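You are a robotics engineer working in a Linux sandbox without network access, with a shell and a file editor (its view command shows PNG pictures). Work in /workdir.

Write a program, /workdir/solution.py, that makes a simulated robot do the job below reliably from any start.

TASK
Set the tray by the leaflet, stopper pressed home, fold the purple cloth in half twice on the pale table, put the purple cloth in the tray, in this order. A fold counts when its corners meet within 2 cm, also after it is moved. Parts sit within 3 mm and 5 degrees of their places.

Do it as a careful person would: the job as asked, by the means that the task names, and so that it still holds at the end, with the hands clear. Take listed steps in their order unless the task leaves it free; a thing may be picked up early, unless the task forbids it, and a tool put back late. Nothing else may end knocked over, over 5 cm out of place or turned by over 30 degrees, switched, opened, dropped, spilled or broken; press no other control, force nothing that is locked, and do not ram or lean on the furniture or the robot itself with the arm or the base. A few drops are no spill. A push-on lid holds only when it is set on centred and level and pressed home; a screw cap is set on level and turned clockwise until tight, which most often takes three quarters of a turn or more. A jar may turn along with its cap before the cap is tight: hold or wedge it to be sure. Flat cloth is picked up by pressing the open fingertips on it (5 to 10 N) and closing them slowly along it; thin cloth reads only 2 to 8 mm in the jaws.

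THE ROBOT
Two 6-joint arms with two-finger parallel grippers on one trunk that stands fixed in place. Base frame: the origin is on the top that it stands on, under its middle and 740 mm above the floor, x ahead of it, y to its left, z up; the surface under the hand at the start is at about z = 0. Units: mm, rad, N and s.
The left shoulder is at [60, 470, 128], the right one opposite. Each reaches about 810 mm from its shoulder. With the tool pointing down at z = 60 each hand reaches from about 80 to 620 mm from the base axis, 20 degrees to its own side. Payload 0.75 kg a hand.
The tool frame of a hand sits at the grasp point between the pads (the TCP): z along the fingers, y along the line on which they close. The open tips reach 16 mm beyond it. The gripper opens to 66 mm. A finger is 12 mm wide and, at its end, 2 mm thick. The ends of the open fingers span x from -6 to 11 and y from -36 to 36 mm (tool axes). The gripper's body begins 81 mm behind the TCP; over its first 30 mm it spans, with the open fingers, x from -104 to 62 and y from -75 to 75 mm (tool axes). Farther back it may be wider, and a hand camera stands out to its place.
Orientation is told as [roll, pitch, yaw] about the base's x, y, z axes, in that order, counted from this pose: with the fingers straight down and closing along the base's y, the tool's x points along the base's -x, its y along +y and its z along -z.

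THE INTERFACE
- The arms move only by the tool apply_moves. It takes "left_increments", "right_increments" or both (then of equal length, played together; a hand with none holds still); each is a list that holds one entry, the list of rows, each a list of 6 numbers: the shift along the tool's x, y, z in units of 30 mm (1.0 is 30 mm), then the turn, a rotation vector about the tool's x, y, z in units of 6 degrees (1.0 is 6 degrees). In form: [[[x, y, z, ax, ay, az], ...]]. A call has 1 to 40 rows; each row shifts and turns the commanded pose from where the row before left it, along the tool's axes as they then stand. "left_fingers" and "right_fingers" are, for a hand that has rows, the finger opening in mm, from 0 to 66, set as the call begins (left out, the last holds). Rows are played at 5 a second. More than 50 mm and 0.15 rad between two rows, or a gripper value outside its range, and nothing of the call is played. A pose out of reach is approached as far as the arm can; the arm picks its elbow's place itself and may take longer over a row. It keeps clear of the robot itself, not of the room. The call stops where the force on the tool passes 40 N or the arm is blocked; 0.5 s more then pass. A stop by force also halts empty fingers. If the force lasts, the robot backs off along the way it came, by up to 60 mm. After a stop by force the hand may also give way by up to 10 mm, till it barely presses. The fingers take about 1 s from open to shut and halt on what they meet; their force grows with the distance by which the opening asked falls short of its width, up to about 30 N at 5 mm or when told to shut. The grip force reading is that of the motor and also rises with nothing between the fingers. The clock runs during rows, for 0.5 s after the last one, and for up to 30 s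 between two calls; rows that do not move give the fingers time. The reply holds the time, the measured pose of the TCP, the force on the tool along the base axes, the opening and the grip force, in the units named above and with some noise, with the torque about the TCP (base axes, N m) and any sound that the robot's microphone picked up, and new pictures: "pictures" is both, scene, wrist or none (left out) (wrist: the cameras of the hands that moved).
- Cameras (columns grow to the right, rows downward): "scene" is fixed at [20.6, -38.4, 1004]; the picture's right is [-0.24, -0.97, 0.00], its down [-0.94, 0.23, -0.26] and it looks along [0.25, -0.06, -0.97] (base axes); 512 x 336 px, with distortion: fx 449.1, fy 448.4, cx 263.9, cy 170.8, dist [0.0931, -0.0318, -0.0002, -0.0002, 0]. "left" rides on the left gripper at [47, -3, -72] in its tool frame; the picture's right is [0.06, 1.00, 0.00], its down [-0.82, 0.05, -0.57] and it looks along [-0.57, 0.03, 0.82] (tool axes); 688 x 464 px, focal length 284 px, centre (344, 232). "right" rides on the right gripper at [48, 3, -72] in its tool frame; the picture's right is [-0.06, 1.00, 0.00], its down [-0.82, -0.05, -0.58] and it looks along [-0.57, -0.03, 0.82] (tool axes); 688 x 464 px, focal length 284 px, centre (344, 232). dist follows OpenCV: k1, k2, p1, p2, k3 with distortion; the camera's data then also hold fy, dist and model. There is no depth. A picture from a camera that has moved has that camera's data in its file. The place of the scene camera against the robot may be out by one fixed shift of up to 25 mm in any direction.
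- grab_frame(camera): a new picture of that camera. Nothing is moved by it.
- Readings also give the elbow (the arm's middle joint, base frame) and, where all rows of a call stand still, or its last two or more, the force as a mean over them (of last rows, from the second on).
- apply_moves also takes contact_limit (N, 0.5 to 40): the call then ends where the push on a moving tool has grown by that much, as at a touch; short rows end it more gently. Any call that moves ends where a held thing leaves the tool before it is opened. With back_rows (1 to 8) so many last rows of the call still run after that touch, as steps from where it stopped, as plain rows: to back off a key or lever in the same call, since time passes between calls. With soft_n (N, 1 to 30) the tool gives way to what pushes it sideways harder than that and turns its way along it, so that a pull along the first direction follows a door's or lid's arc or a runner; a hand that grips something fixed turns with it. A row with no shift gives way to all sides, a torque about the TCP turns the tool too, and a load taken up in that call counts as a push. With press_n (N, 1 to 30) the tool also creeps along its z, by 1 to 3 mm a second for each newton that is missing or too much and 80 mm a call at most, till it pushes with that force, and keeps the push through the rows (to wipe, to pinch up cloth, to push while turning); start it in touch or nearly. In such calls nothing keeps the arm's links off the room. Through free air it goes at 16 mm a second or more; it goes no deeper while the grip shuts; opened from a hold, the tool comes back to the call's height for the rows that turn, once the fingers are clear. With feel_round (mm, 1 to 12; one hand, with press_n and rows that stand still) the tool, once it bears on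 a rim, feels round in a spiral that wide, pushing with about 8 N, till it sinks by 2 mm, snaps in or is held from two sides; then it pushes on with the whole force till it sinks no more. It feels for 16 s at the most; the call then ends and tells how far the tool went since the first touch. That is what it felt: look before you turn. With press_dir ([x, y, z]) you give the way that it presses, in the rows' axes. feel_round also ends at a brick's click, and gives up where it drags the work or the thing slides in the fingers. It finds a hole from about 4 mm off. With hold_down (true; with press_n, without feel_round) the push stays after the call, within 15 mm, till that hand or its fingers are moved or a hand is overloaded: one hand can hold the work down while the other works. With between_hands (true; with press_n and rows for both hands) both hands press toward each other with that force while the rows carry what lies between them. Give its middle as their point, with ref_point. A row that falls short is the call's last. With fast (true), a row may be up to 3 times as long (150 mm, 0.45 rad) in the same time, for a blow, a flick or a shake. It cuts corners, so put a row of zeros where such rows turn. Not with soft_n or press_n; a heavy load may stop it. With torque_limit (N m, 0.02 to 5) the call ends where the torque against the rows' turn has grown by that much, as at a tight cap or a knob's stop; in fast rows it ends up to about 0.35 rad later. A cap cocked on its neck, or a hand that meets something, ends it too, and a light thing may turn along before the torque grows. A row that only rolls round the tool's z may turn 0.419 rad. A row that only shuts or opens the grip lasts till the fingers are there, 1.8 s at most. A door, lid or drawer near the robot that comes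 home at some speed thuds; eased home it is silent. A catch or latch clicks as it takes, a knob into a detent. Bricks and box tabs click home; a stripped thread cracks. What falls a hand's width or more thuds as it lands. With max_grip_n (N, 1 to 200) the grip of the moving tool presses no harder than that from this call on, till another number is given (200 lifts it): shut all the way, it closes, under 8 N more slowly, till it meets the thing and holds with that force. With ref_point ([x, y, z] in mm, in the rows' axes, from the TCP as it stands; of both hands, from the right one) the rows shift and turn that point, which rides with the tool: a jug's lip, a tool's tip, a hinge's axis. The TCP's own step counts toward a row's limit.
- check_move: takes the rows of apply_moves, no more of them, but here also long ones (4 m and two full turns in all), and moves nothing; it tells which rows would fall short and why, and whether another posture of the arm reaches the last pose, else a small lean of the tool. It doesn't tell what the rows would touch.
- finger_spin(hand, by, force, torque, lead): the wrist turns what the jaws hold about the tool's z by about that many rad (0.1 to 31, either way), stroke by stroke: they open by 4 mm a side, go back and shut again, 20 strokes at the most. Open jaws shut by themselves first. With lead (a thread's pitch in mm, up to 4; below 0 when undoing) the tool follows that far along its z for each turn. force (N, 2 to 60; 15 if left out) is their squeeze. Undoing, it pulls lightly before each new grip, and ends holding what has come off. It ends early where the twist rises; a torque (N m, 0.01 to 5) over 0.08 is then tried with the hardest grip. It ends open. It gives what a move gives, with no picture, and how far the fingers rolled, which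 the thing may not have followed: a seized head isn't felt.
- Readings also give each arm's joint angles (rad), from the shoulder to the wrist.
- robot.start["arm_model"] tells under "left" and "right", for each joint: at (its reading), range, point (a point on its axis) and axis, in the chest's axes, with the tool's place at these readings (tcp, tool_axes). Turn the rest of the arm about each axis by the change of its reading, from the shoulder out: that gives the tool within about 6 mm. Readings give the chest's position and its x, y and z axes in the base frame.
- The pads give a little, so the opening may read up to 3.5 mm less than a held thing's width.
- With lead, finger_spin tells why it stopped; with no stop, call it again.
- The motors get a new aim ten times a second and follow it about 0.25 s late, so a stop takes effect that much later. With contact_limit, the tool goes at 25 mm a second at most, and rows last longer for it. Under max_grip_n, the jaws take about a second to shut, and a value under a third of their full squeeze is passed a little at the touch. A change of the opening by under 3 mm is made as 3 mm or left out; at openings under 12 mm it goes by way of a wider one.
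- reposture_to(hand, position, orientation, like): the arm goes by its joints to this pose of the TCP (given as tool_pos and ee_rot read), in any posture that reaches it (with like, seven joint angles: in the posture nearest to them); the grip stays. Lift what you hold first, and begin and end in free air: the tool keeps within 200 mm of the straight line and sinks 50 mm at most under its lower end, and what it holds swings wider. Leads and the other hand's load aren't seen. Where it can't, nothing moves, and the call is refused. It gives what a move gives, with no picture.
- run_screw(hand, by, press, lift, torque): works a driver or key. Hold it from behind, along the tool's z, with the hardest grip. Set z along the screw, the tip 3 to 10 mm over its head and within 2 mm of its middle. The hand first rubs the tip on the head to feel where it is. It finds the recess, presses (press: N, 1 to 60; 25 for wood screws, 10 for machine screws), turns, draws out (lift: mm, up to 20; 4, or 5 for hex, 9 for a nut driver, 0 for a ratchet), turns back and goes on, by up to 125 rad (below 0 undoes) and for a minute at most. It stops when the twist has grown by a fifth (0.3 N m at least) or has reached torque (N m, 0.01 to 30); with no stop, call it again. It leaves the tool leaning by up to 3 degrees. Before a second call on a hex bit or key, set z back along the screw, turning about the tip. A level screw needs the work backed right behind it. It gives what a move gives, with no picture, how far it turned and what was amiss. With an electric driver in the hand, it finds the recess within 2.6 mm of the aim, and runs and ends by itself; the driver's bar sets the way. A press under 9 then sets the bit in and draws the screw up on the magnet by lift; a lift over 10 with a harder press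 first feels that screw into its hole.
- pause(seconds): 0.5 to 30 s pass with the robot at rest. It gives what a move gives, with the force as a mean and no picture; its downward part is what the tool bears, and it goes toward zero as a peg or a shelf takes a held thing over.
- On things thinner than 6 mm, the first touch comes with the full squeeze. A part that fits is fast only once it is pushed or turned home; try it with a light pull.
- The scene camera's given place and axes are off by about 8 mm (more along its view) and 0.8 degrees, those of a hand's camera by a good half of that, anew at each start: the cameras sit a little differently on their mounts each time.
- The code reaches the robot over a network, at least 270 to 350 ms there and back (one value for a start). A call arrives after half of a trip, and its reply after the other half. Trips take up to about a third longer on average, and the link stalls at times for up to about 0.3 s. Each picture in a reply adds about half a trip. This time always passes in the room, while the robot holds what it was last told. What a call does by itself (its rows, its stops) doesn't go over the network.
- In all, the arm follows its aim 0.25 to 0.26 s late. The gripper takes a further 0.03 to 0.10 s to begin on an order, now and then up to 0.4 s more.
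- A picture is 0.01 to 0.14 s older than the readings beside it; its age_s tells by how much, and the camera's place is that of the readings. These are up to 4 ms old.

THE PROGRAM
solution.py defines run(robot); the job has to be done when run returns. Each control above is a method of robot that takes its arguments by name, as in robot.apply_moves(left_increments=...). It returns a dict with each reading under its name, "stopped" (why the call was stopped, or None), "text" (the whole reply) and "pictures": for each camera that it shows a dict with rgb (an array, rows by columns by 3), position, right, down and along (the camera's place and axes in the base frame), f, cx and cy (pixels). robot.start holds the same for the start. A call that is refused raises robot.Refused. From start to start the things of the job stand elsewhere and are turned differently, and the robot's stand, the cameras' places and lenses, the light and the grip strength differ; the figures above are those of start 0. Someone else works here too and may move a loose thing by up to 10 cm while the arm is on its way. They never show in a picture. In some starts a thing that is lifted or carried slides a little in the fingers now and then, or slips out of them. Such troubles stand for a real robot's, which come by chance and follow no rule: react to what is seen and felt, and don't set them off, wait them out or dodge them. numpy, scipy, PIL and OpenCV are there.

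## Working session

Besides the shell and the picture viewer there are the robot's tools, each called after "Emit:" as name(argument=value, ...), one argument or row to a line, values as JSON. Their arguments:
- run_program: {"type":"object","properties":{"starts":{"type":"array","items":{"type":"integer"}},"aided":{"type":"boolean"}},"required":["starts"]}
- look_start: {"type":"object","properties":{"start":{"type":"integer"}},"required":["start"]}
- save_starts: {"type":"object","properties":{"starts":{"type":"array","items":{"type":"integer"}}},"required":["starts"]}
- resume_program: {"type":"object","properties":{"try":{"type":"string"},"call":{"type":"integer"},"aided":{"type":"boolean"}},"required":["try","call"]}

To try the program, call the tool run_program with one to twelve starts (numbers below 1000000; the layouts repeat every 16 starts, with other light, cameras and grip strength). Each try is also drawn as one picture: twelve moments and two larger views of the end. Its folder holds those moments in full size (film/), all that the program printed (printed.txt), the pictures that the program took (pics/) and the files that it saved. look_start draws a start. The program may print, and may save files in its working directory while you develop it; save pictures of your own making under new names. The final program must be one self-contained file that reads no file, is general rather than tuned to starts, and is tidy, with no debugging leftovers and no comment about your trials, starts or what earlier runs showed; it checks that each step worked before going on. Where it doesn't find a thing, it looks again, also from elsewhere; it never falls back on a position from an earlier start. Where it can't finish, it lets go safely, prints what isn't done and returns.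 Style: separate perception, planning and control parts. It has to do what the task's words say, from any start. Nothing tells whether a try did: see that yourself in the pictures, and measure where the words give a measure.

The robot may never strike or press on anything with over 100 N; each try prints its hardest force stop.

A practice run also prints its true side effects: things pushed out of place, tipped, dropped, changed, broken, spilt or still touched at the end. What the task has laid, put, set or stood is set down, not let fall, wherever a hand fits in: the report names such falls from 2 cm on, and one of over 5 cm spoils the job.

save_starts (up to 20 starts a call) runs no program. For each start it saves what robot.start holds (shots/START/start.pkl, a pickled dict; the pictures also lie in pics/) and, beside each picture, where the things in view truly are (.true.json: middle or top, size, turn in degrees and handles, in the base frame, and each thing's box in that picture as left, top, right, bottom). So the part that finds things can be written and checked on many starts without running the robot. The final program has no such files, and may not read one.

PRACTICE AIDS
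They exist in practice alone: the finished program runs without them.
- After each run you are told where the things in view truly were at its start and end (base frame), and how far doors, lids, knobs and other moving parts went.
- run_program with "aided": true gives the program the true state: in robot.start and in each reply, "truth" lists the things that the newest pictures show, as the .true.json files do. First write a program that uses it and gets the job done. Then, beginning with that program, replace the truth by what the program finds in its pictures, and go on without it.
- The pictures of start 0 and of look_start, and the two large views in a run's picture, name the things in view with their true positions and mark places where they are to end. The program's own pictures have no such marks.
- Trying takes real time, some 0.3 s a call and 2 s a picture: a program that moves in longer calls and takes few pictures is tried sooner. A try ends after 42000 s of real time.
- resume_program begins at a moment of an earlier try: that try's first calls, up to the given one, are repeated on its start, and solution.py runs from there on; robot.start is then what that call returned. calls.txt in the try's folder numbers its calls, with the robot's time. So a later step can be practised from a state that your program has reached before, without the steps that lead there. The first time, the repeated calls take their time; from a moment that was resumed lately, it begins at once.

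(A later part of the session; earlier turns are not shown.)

```bash
cd /workdir; python3 dev/s2.py 082; cat src/75_cloth_work.py
```

```text
== 082_start96 tray 166 t=409
 176 t=445  R:275 R:274 L:273 P168stt !the left hand cannot pinch at [ 251. -146.]!
 231 t=638  L:320 P113mtt L:341 P271shh= LAY0@303 O(229x288 13,2) stroke O(229x288 8,2) LAY0@334 O(235x290 5,12) stroke O(234x290 5,10) LAY0@363 O(246x293 14,6) stroke O(246x292 10,6) LAY0@394 O(237x295 4,11) stroke O(237x294 4,8) LAY1@430 S1@436(ex 6,-2 sup 0.89 c6 s3.2 T) LAY2@455 S2@460(ex 8,1 sup 0.787 c12 s6.6 T) scoop2.1 S2@486(ex 3,3 sup 0.862 c4 s6.0 T) !the cloth does not lie well in the tray!
 496 t=1367  R:396 P265mhh= LAY0@534 O(247x288 3,3) LAY0@553 O(233x292 11,7) stroke O(233x292 7,7) LAY1@582 S1@588(ex 6,-4 sup 0.854 c10 s3.6 T) LAY2@607 S2@612(ex 6,2 sup 0.94 c8 s2.1 T) scoop2.3 S2@638(ex 0,3 sup 0.947 c7 s2.4 T) !DONE!
== 082_start98 tray 160 t=347
 170 t=382  L:296 R:317 P232mthx R:254 R:289 P114stt [stop stopped in row 4 (right h] R:292 P178mtt R:295 P213sth= R:330 P232mtt R:196 R:296 P235mht R:357 P277sht R:330 P270mhh= LAY0@447 O(264x289 7,6) LAY0@464 O(247x290 23,-0) stroke O(247x290 23,2) LAY0@494 O(237x293 5,3) LAY0@510 O(245x292 23,-0) stroke O(245x292 23,-1)
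 527 t=1496  R:308 P267mhh= LAY0@578 O(240x282 7,14) stroke O(240x280 11,12) LAY0@605 O(233x307 55,8) O(233x306 52,8) O(233x307 50,7) O(233x306 50,7) O(233x306 50,8) O(233x307 50,8)
 641 t=1824  [stop stopped in row 4 (left ha] L:321 P244sth= LAY0@686 O(218x290 7,27) stroke O(218x290 7,20) LAY0@713 O(234x291 22,2) stroke O(234x291 21,2) LAY0@742 O(232x292 4,24) stroke O(232x293 5,20)
 759 t=2144  R:316 P293mhh= LAY0@790 O(277x288 4,18) stroke O(277x288 4,14) LAY0@819 O(241x289 16,4) stroke O(239x289 16,3) LAY0@848 O(231x292 4,20) stroke O(231x292 4,17)
 866 t=2436  L:307 P272shh= LAY0@898 O(281x290 1,24) stroke O(280x291 1,26) LAY0@925 O(219x290 6,6) LAY0@942 O(242x292 9,7) LAY1@958 S1@964(ex 7,-8 sup 0.804 c14 s4.0 T) LAY2@982 S2@987(ex 6,-1 sup 0.884 c14 s4.6 T)
 987 t=2816  R:274 R:283 L:296 P261mhh= LAY0@1034 O(260x290 16,4) stroke O(260x289 17,3) LAY0@1062 O(235x290 2,16) stroke O(235x290 2,17) LAY0@1090 O(223x294 19,2) stroke O(223x293 12,1)
 1107 t=3177  R:307 P279shh= LAY0@1151 O(202x280 73,55) !the left hand cannot reach [ 85. 72. 278.]! O(179x282 54,60)
 1184 t=3413  L:286 R:361 P250mth= LAY0@1231 O(249x288 16,-1) stroke O(249x288 14,0) LAY0@1258 O(226x346 5,73)
 1264 t=3655  L:319 P259shh= LAY0@1300 O(185x274 8,145)
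 1306 t=3784  R:277 L:321 P120mtt L:201 L:202 R:322 P229mht R:224 R:220 L:305 P235sht L:331 P245mth= LAY0@1475 O(243x273 0,79)
 1481 t=4340  R:303 L:357 P151mth= L:320 P204stt L:340 P261mhh= LAY0@1592 O(231x274 12,54)
 1598 t=4715  R:285 L:379 P271mhh= LAY0@1646 O(241x288 -2,18) stroke O(243x286 1,20) LAY0@1674 [stop stopped in row 4 (right h] !a move was cut short: stopped in row 4 (right ha! O(224x257 57,2)
 1689 t=5000  L:324 P255shh= LAY0@1726 O(194x279 8,55)
 1732 t=5136  R:329 P265shh= LAY0@1766 O(218x297 18,10) stroke stroke O(215x287 11,4) LAY0@1803 O(245x289 3,24) stroke O(246x288 3,26) LAY0@1832 O(239x289 20,1) stroke O(238x288 20,-0)
 1849 t=5454  !the cloth has slipped out of the fingers! O(242x271 38,6)
 1870 t=5528  L:370 P261shh= LAY0@1900 O(244x286 3,26) stroke O(244x284 4,28) LAY0@1927 O(245x304 87,2) !the right hand cannot reach [ 85. -82. 278.]! O(232x284 48,7)
 1960 t=5817  L:394 P265shh= LAY0@1990 O(236x280 4,30) LAY0@2006 O(242x309 26,20)
 2012 t=5994  L:312 P271mhh= LAY0@2043 O(260x289 15,2) stroke O(259x288 16,2) LAY0@2071 O(246x287 2,20) stroke O(246x286 2,22) LAY0@2101 O(246x292 11,1) stroke O(247x291 12,0)
 2118 t=6296  R:294 L:282 P143mtt L:234 L:275 P246shh= LAY0@2209
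== 082_start99 tray 169 t=372
 179 t=408  L:320 P193shhx L:235 L:303 P134mht L:229 L:228 R:201 R:241 P217mth= LAY0@299 O(239x257 15,4)
 305 t=830  L:382 P247sth= LAY0@341 O(233x288 4,6) LAY0@359 O(243x292 21,2) stroke O(243x291 13,2) LAY0@389 O(235x292 -2,8) LAY0@407 O(249x293 22,-1) stroke O(249x292 20,-1)
 427 t=1172  R:311 P276shh= LAY0@474 O(222x288 -1,21) stroke O(221x288 -1,17) LAY0@505 O(231x290 20,-1) stroke O(231x290 17,-1) LAY0@536 O(233x292 1,19) stroke O(232x291 -1,15)
 553 t=1506  [stop stopped in row 4 (right h] R:342 P278mhh= LAY0@594 O(236x290 4,14) stroke O(237x288 3,13) LAY0@626 O(231x290 15,-1) stroke O(230x290 14,1) LAY0@656 O(232x292 2,14) stroke O(232x292 2,13)
 675 t=1835  R:324 P279mhh= LAY0@712 O(290x290 1,19) stroke O(290x290 1,15) LAY0@745 O(238x292 5,3) LAY0@763 O(234x291 -0,22) stroke O(233x292 1,20)
 782 t=2120  [stop stopped in row 4 (right h] R:358 P273mhh= LAY0@827 O(269x292 0,18) stroke O(268x292 -0,13) LAY0@858 O(235x294 10,2) stroke O(235x294 7,2) LAY0@889 O(231x294 2,15) stroke O(232x293 1,16)
 906 t=2451  R:312 !the hands would meet!
 956 t=2601  L:280 R:335 P257mhh= LAY0@1013 O(249x288 4,19) stroke O(248x288 4,13) LAY0@1043 O(243x291 9,9) [stop stopped in row 4 (right h] LAY0@1069 O(233x289 2,23) stroke O(233x290 1,18)
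 1088 t=2970  [stop stopped in row 4 (right h] R:315 P264mhh= LAY0@1133 O(252x288 2,20) stroke O(249x288 2,16) LAY0@1165 O(241x290 6,2) LAY0@1182 O(244x306 6,55) O(244x304 5,56) O(245x304 6,54) O(244x304 5,55) O(248x303 6,56)
 1212 t=3316  L:310 P232mth= LAY0@1251
 1257 t=3445  R:276 L:278 P228sht L:281 P242sth= LAY0@1339
 1345 t=3709  R:267 R:281 L:312 P220sth= [stop stopped in row 4 (left ha] LAY0@1414
 1420 t=3929  R:305 L:265 L:265 R:313 P267mhh= LAY0@1486 O(230x286 20,8) stroke O(230x286 15,9) LAY0@1515 O(235x286 2,40) LAY0@1534 O(243x292 16,5) stroke O(243x291 16,5)
 1555 t=4322  R:317 P263mhh= LAY0@1594 O(247x288 8,5) LAY0@1612 O(224x290 23,4) stroke O(224x290 16,4) LAY0@1642 O(219x310 21,10)
 1648 t=4608  L:323 [stop stopped in row 4 (right h] P245stt L:238 L:242 R:257 R:274 P227sht R:338 P215sth= LAY0@1785 O(204x273 44,0) !the left hand cannot reach [ 85. 103. 278.]! O(194x274 53,2)
 1818 t=5110  L:305 P193mhhx L:249 L:250 R:246 R:274 P249mtt R:295 P174sthx R:374 P275shh= LAY0@1964 O(241x290 16,6) stroke O(240x290 11,6) LAY0@1995 O(232x291 3,21) stroke O(232x290 3,18) LAY0@2023 O(235x291 12,4) stroke O(235x292 11,4) LAY0@2052 O(234x293 1,19) stroke O(233x292 0,16)
 2069 t=5844  L:283 [stop stopped in row 6 (right h] R:306 P258mht [stop stopped in row 4 (right h] R:319 P255sth= LAY0@2190 O(272x285 3,12) stroke O(272x284 2,17) LAY0@2221 O(234x288 16,4) stroke O(234x288 16,3) LAY0@2251 O(228x298 2,51) O(229x298 2,50) O(228x298 2,49) O(228x298 2,50) O(229x298 2,50)
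 2281 t=6417  L:319 P257mth= LAY0@2316
== 082_start102 tray 210 t=519
 220 t=555  L:242 L:243 R:315 P215mhh= R:317 P252sth= LAY0@308 O(210x302 70,-0) !the left hand cannot reach [ 85. 118. 278.]! O(207x260 33,13)
 342 t=931  L:417 P274mhh= LAY0@374 O(234x291 2,21) stroke O(234x290 2,20) LAY0@407 O(235x290 24,2) stroke O(235x290 25,2) LAY0@439 O(225x294 3,8) LAY0@458 O(244x294 26,5) stroke O(244x294 28,6)
 478 t=1301  R:308 P289shh= LAY0@514 O(210x288 26,19) stroke stroke O(209x287 23,15) LAY0@557
 563 t=1532  L:353 P219mhhx L:291 P336stt L:321 P233stt L:352 P268mhh= LAY0@698 O(243x288 6,-0) LAY0@716 O(231x318 5,67)
 722 t=2015  L:344 P245mth= LAY0@764
 770 t=2151  R:290 L:375 P254mhh= LAY0@822 O(239x288 -3,42) LAY0@839 O(230x292 28,-1) stroke O(229x291 18,-2) LAY0@871 O(235x291 2,34) LAY0@889 O(263x313 24,23)
 895 t=2508  L:295 R:349 P231sth= LAY0@956
 962 t=2694  L:231 L:236 R:291 P207stt R:249 R:257 L:288 P261mhh= LAY0@1061 O(245x288 27,1) stroke O(244x290 16,1) LAY0@1092 O(235x292 1,15) stroke O(234x292 1,11) LAY0@1125 O(242x293 17,4) stroke O(242x293 14,4)
 1144 t=3206  R:308 P272shh= LAY0@1189 O(226x264 5,14)
 1195 t=3347  R:356 P250sth= LAY0@1231 O(219x282 16,12) stroke stroke O(219x280 10,7) LAY0@1269 O(238x288 3,20) stroke O(237x287 2,22) LAY0@1297 O(228x292 10,4) stroke O(229x291 9,4) LAY0@1328 O(232x321 2,95)
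 1334 t=3720  L:333 P226mth= LAY0@1370 O(243x272 2,59)
 1376 t=3846  R:357 P266shh= LAY0@1411 O(225x288 15,2) stroke O(225x288 13,3) LAY0@1444 O(232x288 2,26) stroke O(232x287 2,25) LAY0@1473 O(236x288 16,2) stroke O(236x288 14,2)
 1492 t=4137  [stop stopped in row 5 (right h] R:329 P209mhh= R:317 P223shh= LAY0@1579 O(217x279 18,8) stroke O(217x280 17,7) LAY0@1606 O(233x290 -2,14) stroke O(233x290 -1,12) LAY0@1637 O(234x291 18,6) stroke O(234x292 15,6)
 1654 t=4588  L:318 P282mhh= LAY0@1698
 1704 t=4729  L:360 P231sth= LAY0@1744 O(233x284 3,20) stroke O(232x284 3,14) LAY0@1776 O(237x289 22,1) stroke O(238x288 21,2) LAY0@1806
 1812 t=5016  L:291 R:272 R:270 L:326 P266mhh= LAY0@1880 O(233x292 3,19) stroke O(235x288 3,12) LAY0@1912 O(230x288 25,8) stroke O(230x288 18,7) LAY0@1944 O(233x291 3,15) stroke O(233x290 3,13)
 1961 t=5430  L:319 P262shh= LAY0@2006 O(200x291 5,4) [stop stopped in row 4 (right h] LAY0@2030 O(234x292 3,20) stroke O(234x292 3,22) LAY0@2063 O(235x292 4,3) LAY0@2082 O(239x291 4,18) stroke O(239x290 4,18)
 2100 t=5792  L:337 [stop stopped in row 3 (right h] P238mht L:338 P273shh= LAY0@2172 O(233x268 1,23)
 2178 t=6040  R:337 P277mhh= LAY0@2212 O(250x289 3,8) LAY0@2232 O(232x292 13,9) stroke O(231x290 11,8) LAY0@2264 O(233x290 2,12) stroke O(233x290 2,10) LAY0@2296 O(237x292 14,3) stroke O(236x292 13,3)
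 2314 t=6409  [stop stopped in row 4 (left ha] L:357 P280mhh= LAY0@2359 O(252x290 15,1) stroke O(252x290 11,2) LAY0@2390 O(249x294 6,15) stroke O(241x294 3,12) LAY0@2421 O(236x294 12,2) stroke O(236x294 11,2) LAY0@2450 O(234x293 5,12) stroke O(234x292 4,12) LAY0@2480 O(236x294 41,5) O(235x292 40,4)
== 082_start104 tray 157 t=343
 167 t=380  L:337 P275shh= LAY0@216 O(232x296 0,0) LAY0@234 O(250x296 3,1) LAY1@253 S1@259(ex 10,2 sup 0.951 c4 s2.5 T) LAY2@278 S2@283(ex 7,4 sup 0.961 c6 s1.9 T) scoop2.7 S2@308(ex 2,2 sup 0.953 c2 s3.1 T) !DONE!
== 082_start107 tray 156 t=337
 166 t=373  L:313 P146sthx R:317 P252mht R:307 P264shh= LAY0@256 O(233x290 2,5) LAY0@274 O(238x291 8,0) LAY1@292 S1@298(ex 8,-6 sup 0.8 c6 s3.8 T) LAY2@317 S2@322(ex 6,0 sup 0.949 c5 s2.1 T) scoop3.5 S2@349(ex 2,2 sup 0.958 c1 s3.4 T) !DONE!
== 082_start109 tray 139 t=318
 149 t=355  L:342 P275shh= LAY0@197 O(235x294 3,1) LAY0@214 O(240x295 4,4) LAY1@233 S1@239(ex 4,-2 sup 0.863 c5 s3.6 T) LAY2@260 S2@265(ex 10,2 sup 0.928 c7 s2.8 T) scoop0 S2@287(ex 8,4 sup 0.908 c7 s4.5 T) scoop1.8 S2@314(ex 6,10 sup 0.687 c13 s7.9 T) !the cloth does not lie well in the tray!
 324 t=867  R:303 L:289 [stop stopped in row 6 (right h] P115sthx L:212 L:220 R:275 P198mtt R:237 R:239 L:258 L:257 P199mtt [stop stopped in row 4 (left ha] L:283 P232sth= LAY0@555
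 561 t=1549  R:270 R:291 L:354 P200mthx L:282 P270mht L:345 P238mhh= LAY0@689 O(251x278 -1,37) LAY0@708 O(223x292 14,2) stroke O(222x292 12,1) LAY0@739 O(230x290 -2,36) LAY0@758 O(229x328 108,1)
 764 t=2175  !the cloth is not where it should be! O(232x284 70,1)
 776 t=2219  L:302 R:301 P110sthx R:206 R:218 [stop stopped in row 6 (left ha] L:222 L:218 R:236 R:253 P123mthx R:337 P194mth= R:332 P284shh= LAY0@992 O(204x290 8,10) stroke O(204x290 9,12) LAY0@1027 O(236x294 20,5) stroke O(235x293 20,4) LAY0@1062 O(240x294 7,10) stroke O(240x295 6,8) LAY0@1096 O(236x295 18,2) stroke O(235x294 19,1)
 1117 t=3155  R:321 P277shh= LAY0@1177 O(227x294 2,17) stroke O(227x292 1,13) LAY0@1210 O(233x292 14,6) stroke O(233x292 12,5) LAY0@1243 O(245x292 2,16) stroke O(244x290 1,14)
 1263 t=3519  R:370 P274mhh= LAY0@1303 O(253x292 3,14) stroke O(252x292 2,9) LAY0@1336 O(232x326 12,29)
 1342 t=3739  L:342 P263mhh= LAY0@1382 O(254x291 9,7) LAY0@1401 O(247x295 2,16) stroke O(247x294 2,11) LAY1@1435 S1@1441(ex 6,0 sup 0.874 c11 s6.7 T) LAY2@1461 S2@1466(ex 4,3 sup 0.936 c6 s3.6 T) scoop2.4 S2@1494(ex 3,2 sup 0.937 c6 s2.7 T) !DONE!
== 082_start110 tray 163 t=351
 173 t=387  L:280 R:375 P261mhh= LAY0@219 O(259x289 3,-2) LAY0@238 O(247x290 6,-1) LAY1@256 S1@262(ex 5,-4 sup 0.87 c4 s3.7 T) LAY2@280 S2@285(ex 4,1 sup 0.95 c5 s3.8 T) scoop2.4 S2@310(ex 2,2 sup 0.939 c4 s2.6 T) !DONE!
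# =============================================================================
# Control: the cloth
# =============================================================================

class Rumpled(Setback):
    """The cloth has to be spread anew. Its argument is the view that shows this."""


@dataclass
class Hold:
    """A hand's pinch on the cloth."""
    axes: np.ndarray    # of the hand when it pinched
    body: float         # heading from the pinch into the cloth at that time
    span: float         # the opening for letting go

    def axes_for(self, body, lean=0.0):
        """The hand's axes at which the cloth leaves the pinch toward a heading, leaning back from it."""
        return tilting(body, -lean) @ turn((body - self.body) * UP) @ self.axes


class ClothWork:
    """Spreads the cloth, folds it twice and lays it in the tray."""

    def __init__(self, crew):
        self.crew, self.rig, self.arms, self.room = crew, crew.rig, crew.arms, crew.room
        self.holds = {}
        self.misses = 0

    @property
    def centre(self):
        return work_centre(self.room)

    # ---- looking -------------------------------------------------------------

    def overview(self):
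        """The cloth from above, from four places over the work area."""
        views, (x, y) = [], self.centre
        self.rise(HANDS)
        for ahead in (-70, 60):
            self.rig.move({hand: Pose(np.array([x + ahead, y + 150 * side, 245]),
                                      hand_axes(-side * np.pi / 2, 0.08)) for hand, side in SIDE.items()},
                          fingers=dict.fromkeys(HANDS, FULL_OPEN), rest=2, pictures="wrist")
            views += [self.rig.picture(hand) for hand in HANDS]
        [keep(v, "over") for v in views]; show_top(TopView(views), "Tover"); say("overview", cl())  #D
        return TopView(views)

    def wide_view(self):
        """The cloth wherever it lies."""
        self.crew.park(*HANDS)
        return TopView(self.crew.look_round(SURVEY))

    def close_view(self, hand, xy, yaw, height=120):
        """The cloth round a place, from one hand."""
        pose = leaning(self.room, self.arms[hand], at(xy - 25 * along(yaw), height), hand_axes(yaw))
        return TopView([self.crew.look(hand, pose, opening=FULL_OPEN)], self.room.level(xy) + 1.5)

    def tray_view(self):
        """The cloth in the tray, looking along each of its four edges from straight above."""
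        box, views = self.room.compartment, []
        for quarter, aside in ((0, 70), (0, -70), (1, 80), (1, -80)):
            yaw = wrap(box.yaw, np.pi / 2) + quarter * np.pi / 2
            xy = box.centre - 30 * along(yaw) + aside * along(yaw + np.pi / 2)
            stand = leaning(self.room, self.arms["right"], at(xy, 170), hand_axes(yaw))
            views.append(self.crew.look("right", stand, opening=FULL_OPEN))
        return TopView(views, TRAY_FLOOR + 2.5, True)

    # ---- handling ------------------------------------------------------------

    def rise(self, hands, level=110):
        low = {hand: raised(self.arms[hand], self.arms[hand].pose, level) for hand in hands
               if self.arms[hand].pose.p[2] < level - 10}
        if low:
            self.rig.move(low)

    def touch_down(self, poses, span):
< truncated lines 155-312 >
...      gaps = np.minimum(gaps, np.linalg.norm(places - near, axis=1) - 30)
        place = places[np.argmax(np.minimum(gaps, 130) + 0.15 * places[:, 0])]
        self.carry({hand: [at(xy, 160), at(xy, 340), at(place, 370)]}, {hand: line}, 20, 3)
        self.carry({hand: [at(place, 200), at(place, 55)]}, {hand: line})
        self.release([hand], False)

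    # ---- spreading -----------------------------------------------------------

    def stretch_out(self, hand, hang=375):
        """Lays the cloth out in a line by one pinch. Returns a view, its far tip and its length."""
        side, (x, y), arm = SIDE[hand], self.centre, self.arms[hand]
        body = {hand: -side * np.pi / 2}
        start, end = np.array([x - 30, y - side * 110]), np.array([x - 30, y + side * (hang - 75)])
        self.crew.park(OTHER[hand])
        lift = 300 if self.room.tray.aside(arm.tips) < -10 and arm.tips[2] < 35 else 120
        self.carry({hand: [at(arm.tips, lift), at((x - 30, y), hang + 45)]}, body, 30, 4)
        self.carry({hand: laying_path(start, end, hang, 50)}, body, 25)
        stand = np.array([x - 30, y + side * min(10, hang - 290)])
        top = self.close_view(OTHER[hand], stand, side * np.pi / 2, 200)
        tip = top.far_tip(arm.tips[:2], body[hand])
        length = dist(tip, arm.tips[:2]) + 0.5 * arm.tips[2]
        show_top(top, "Tline", [tip]); say("line", hand, length, cl())  #D
        if side * tip[1] > 55 and length < min(hang - 60, 290):
            return self.stretch_out(hand, max(length + 30, 200))
        return top, tip, length

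    def change_over(self, holder, grip):
        """One hand lets go, and the other takes the cloth if it can. Returns the hand that holds it then."""
        taker = holder if grip_merit(self.room, self.arms[OTHER[holder]], grip) is None else OTHER[holder]
        self.release([holder], False)
        self.crew.park(OTHER[taker])
        self.take(taker, grip)
        return taker

    def lay_diagonal(self, hand, ahead):
        """Lays the cloth that is held near two opposite corners down ahead (1) or back (-1).

        Frees one hand. Returns a view and the tip that the cloth trails, a corner between those two.
        """
        other, side, (x, y) = OTHER[hand], SIDE[hand], self.centre
        width = dist(self.arms[hand].tips, self.arms[other].tips)
        lanes = {hand: y + side * width / 2, other: y - side * width / 2}
        bodies = {hand: -side * (np.pi / 2 + 0.33 * ahead), other: side * (np.pi / 2 + 0.83 * ahead)}
        start, end = (115, x + 130) if ahead > 0 else (x + 150, x - 130)
        self.carry({name: [at((x, lane), 260)] for name, lane in lanes.items()}, bodies, 25, 4,
                   lean=crowding(width))
        self.carry({name: laying_path(np.array([start, lanes[name]]), np.array([end, lanes[name]]), 210, height)
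                    for name, height in ((hand, 20), (other, 42))}, bodies, lean=crowding(width))
        self.release([hand], False)
        stand = np.array([x - 70 * ahead, y + side * max(15, 170 - width / 2)])
        top = self.close_view(hand, stand, -side * (np.pi / 2 - 0.97 * ahead), 200)
        return top, top.tip((-ahead, 0))

    def open_out(self, hand, top, tip):
        """From a line, takes the two ends of a crease along the stripes and lays the cloth open by it.

        If the second end does not show, the cloth is taken by a new tip; the hand on it is returned.
        """
        other, corner = OTHER[hand], top.corner(tip)
        way = 0.0 if top.is_striped_along(corner.hem(0.0)[1], tip, 80) else np.pi
        first = corner_grip(top, tip, way)
        self.take(other, first)
        self.holds[other].body = corner.hem(way)[1]
        top, tip = self.lay_diagonal(hand, np.cos(way))
        second = corner_grip(top, tip, SIDE[hand] * np.pi / 2)
        reach = dist(top.corner(tip).point, self.arms[other].tips[:2])
        show_top(top, "Tpair", [second.xy]); say("pair", reach, "sm"[int(way > 1)] + "ht"[first.at_tip] + "ht"[second.at_tip] + "x="[int(top.is_striped_along(second.body, tip, 80))] * (not second.at_tip), cl())  #D
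        if second.at_tip or not (215 < reach < 315 and top.is_striped_along(second.body, tip, 80)):
            return self.change_over(other, Grip(tip, top.inward(tip, 60)))
        self.take(hand, second)
        sure = reach > 245 and not first.at_tip
        self.drape(0, min(CLOTH - 26, np.inf if sure else dist(self.arms[hand].tips, self.arms[other].tips)))
        return None

    def spread(self, top):
        """Goes hand over hand until the cloth lies in a long line, and opens it out from there."""
        grips = first_grips(self.room, self.arms, top)
        if not grips:
            raise Setback("the cloth lies where the fingers cannot take it")
        hand, grip = grips[self.misses % len(grips)]
        self.misses += 1
        show_top(top, "Tfirst", [grip.xy]); say("SPREAD", self.misses, hand, grip.xy, grip.at_tip, len(grips), cl())  #D
        self.crew.park(OTHER[hand])
        self.take(hand, grip)
        enough = 305
        for _ in range(10):
            top, tip, length = self.stretch_out(hand)
            self.misses = 0
            if length < enough:
                hand, enough = self.change_over(hand, Grip(tip, top.inward(tip, 60))), max(enough - 35, 235)
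            else:
                hand, enough = self.open_out(hand, top, tip), 270
            if not hand:
                return
        raise Setback("no two corners of the cloth can be found")

    def stroke_out(self, hand, corner, gap):
        """Flattens a corner that is turned up: one finger pins the cloth, the other sweeps over it."""
        arm, outward = self.arms[hand], corner.bisector + np.pi
        pin = at(corner.point - (gap + 40) * along(outward), 0)
        axes = pinch_pose(self.room, arm, pin[:2], outward + np.pi / 2)[0].R
        poses = {opening: straddle(axes, pin, outward, opening, 3) for opening in (18, 30, 42, 54, FULL_OPEN)}
        push = self.touch_down({hand: poses[18]}, 18)[hand].p - poses.pop(18).p
        for opening, pose in poses.items():
            self.rig.move({hand: pose.shifted(push)}, fingers={hand: opening}, touching=True)
            say("stroke", self.arms[hand].opening, self.arms[hand].tips - at(corner.point, 0), self.arms[hand].force)  #D
        self.rig.move({hand: backed_off(arm.pose, 30)}, step=15, touching=True)
        arm.rebase(None, None)
        keep(self.rig.look(hand), "stroked"); say("stroked", cl())  #D

    def open_view(self):
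        """An overview of the cloth lying open. It folds well only if the first fold runs along the stripes."""
        top = self.overview()
        if not (top.opened and top.is_striped_along(np.pi / 2, top.opened.centre, 150)):
            raise Rumpled(top)
        return top

    def smooth(self):
        """Turns the open cloth over until the near hem and the one on the flap have both been seen clean."""
        flap_is_clean = False
        for turns in range(6):
            top = self.open_view()
            blunt = top.ears(0.8 * EAR)
            for hand, corner in blunt.items():
                self.stroke_out(hand, corner, top.gap(corner.point))
            if blunt:
                top = self.open_view()
            if top.ears() and turns > 1:
                break
            if flap_is_clean and top.hem_is_clean() and top.opened.size[0] > CLOTH - FLAP - 13:
                return top
            if self.fold(top, top.opened, 0):
                flap_is_clean = top.hem_is_clean()
        else:
            top = self.overview()
        raise Rumpled(top)

    # ---- folding and stowing -------------------------------------------------

    def still_there(self, top, poses):
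        """Brings the hands over their poses and looks whether the cloth lies as it did."""
        self.rig.move({hand: pose.shifted(60 * UP) for hand, pose in poses.items()}, pictures="wrist")
        [keep(self.rig.picture(hand), "hover") for hand in poses]  #D
        return TopView([self.rig.picture(hand) for hand in poses]).agrees_with(top)

    def take_crease(self, poses, bodies):
        """Pinches a single layer with both hands."""
        holding = self.pinch(poses, 44)
        if len(holding) < 2:
            holding += self.pinch({hand: pose for hand, pose in poses.items() if hand not in holding}, 48)
        self.holds = {hand: Hold(poses[hand].R, bodies[hand], 44) for hand in holding}

    def take_ridge(self, poses, bodies):
        """Takes two layers with both hands.

        Only where the layers are joined does a pinch get both. Lifted there, they rise into a
        ridge. The other hand runs its fingers down this, to sharpen it, and clamps its foot.
        """
        first = closed_side(self.room)
        second = OTHER[first]
        if not (self.pinch({first: poses[first]}, 50) or self.pinch({first: poses[first]}, 50)):
            return
        self.holds[first] = Hold(poses[first].R, bodies[first], 14)
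        ridge = sloping(poses, first)
        crest = ridge[first].apply(TIPS) - ridge[second].apply(TIPS)
        run = crest - NEAREST * unit(crest)
        self.rig.move({first: ridge[first], second: ridge[second].shifted(40 * UP)}, step=10)
        for height, opening, share in ((5, 56, 1), (8, 30, 1), (11, 12, 1), (16, 12, 0), (18, 0, 0)):
            lifted = {first: ridge[first].shifted(1.12 * height * UP),
                      second: ridge[second].shifted(height * UP + share * run)}
            self.rig.move(lifted, step=10 if opening > 50 else 2, fingers={second: opening}, touching=True)
            keep(self.rig.look(second), "tent"); say("tent", self.arms[first].opening, self.arms[second].opening, cl())  #D
        self.rig.fingers({second: 0}, rows=2)
        if self.arms[second].opening > 1.0:
            self.holds[second] = Hold(poses[second].R, bodies[second], 14)
        keep(self.rig.look(first), "two")  #D

    def fold(self, top, sheet, folds):
        """Lays the cloth anew so that it has so many folds; with none, it is turned over.

        Returns False if it has been left lying, because it was moved or a pinch has failed.
        """
        ends = crease_ends(self.room, top, sheet, folds)
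        poses = crease_poses(self.room, self.arms, ends)
        for hand, pose in poses.items():
            self.crew.travel(hand, pose.shifted((0, SIDE[hand] * 110, 90)), opening=FULL_OPEN)
        if self.still_there(top, poses):
            take = self.take_crease if folds < 2 else self.take_ridge
            take(poses, {hand: heading(ends[OTHER[hand]] - ends[hand]) for hand in HANDS})
        taken = len(self.holds) == 2
        if taken:
            self.drape(folds, dist(*ends.values()) - 2)
        elif self.holds:
            self.release(list(self.holds))
        self.rig.move({hand: raised(arm, arm.pose.shifted((0, SIDE[hand] * 100, 0)), 130)
                       for hand, arm in self.arms.items()})
        return taken

    def scoop(self, poses, outward):
        """Clamps all layers of a fold: the inner finger stays put and the outer one sweeps the edge up."""
        arm, lead, ((span, first), *steps, (_, last)) = self.arms["right"], 0.0, poses.items()
        push, out = self.touch_down({"right": first}, span)["right"].p - first.p, at(along(outward), 0)
        for opening, pose in steps:
            self.rig.move({"right": pose.shifted(push - lead * out)}, fingers={"right": opening}, touching=True)
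            lead = np.clip(lead + 0.7 * (arm.tips - pose.apply(TIPS)) @ out, -4, 6)
            say("step", arm.opening, arm.tips - pose.apply(TIPS), arm.force)  #D
        self.rig.move({"right": last.shifted(push - lead * out)}, fingers={"right": 0}, touching=True, rest=4)
        self.rig.fingers({"right": 0}, rows=2)
        self.lift_off({"right": arm.pose})
        keep(self.rig.look("right"), "scoop"); say("scooped", arm.opening, spread(), cl())  #D

    def stow(self, top, sheet, depth, roll):
        """Carries the packet by its last fold into the tray. Returns False if it is still on the table."""
        arm, outward = self.arms["right"], sheet.yaw
        edge = top.edge(sheet.centre, along(outward))
        pose, yaw = pinch_pose(self.room, arm, edge, outward + np.pi / 2, roll=roll)
        self.crew.park("left")
        self.crew.travel("right", pose.shifted(70 * UP), opening=FULL_OPEN)
        if not self.still_there(top, {"right": pose}):
            return False
        self.scoop(scoop_poses(pose.R, edge, outward, depth, roll), outward)
        self.holds["right"] = Hold(hand_axes(yaw), outward + np.pi, 14)
        if not 1.5 < arm.opening < 5.6:
            self.stroke_down(["right"], outward)
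            return False
        path, ways = stowing_path(self.room, arm.tips[:2], outward)
        self.carry({"right": path}, {"right": ways + np.pi}, 14)
        keep(self.rig.look("right"), "scoop"); say("over", spread(), cl())  #D
        self.stroke_down(["right"], ways[-1])
        return True

    def is_stowed(self):
        """Whether the cloth lies within the compartment, with the outline of a good double fold."""
        top = self.tray_view()
        show_top(top, "Ttray", box=(40, 560, -520, 230)); say("tray", cl())  #D
        return bool(top.folded(2)) and self.room.compartment.aside(top.outline).max() < 3

    def fold_and_stow(self, before_stowing):
        """Folds the open cloth twice and lays it in the tray, looking at it after each step."""
        folds, scoops = 0, list(SCOOPS)
        top = self.smooth()
        sheet = top.opened
        for _ in range(8):
            if folds < 2:
                folds += self.fold(top, sheet, folds + 1)
            else:
                before_stowing()
                if self.stow(top, sheet, *scoops.pop(0)):
                    if self.is_stowed():
                        return
                    raise Setback("the cloth does not lie well in the tray")
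            top = self.overview()
            sheet = top.folded(folds, 1.0) if folds else top.opened and top.hem_is_clean() and top.opened
            if not sheet or not scoops:
                break
        raise Rumpled(top)

    def do(self, before_stowing):
        """Starts afresh from spreading until the folded cloth is seen in the tray."""
        top = None
        for _ in range(24):
            if DEV["clock"] > DEV["until"]: break  #D
            self.room.cloth = None
            try:
                if not top:
                    self.lay_aside()
                self.spread(top or self.wide_view())
                self.fold_and_stow(before_stowing)
                say("DONE", spread())  #D
                if DEV["clock"] < DEV["again"]: top = None; continue  #D
                return
            except Rumpled as rumpled:
                top = rumpled.args[0]
            except Setback:
                say("SETBACK", sys.exc_info()[1])  #D
                top = None
        raise Unfinished("the cloth is not folded twice and in the tray")
```

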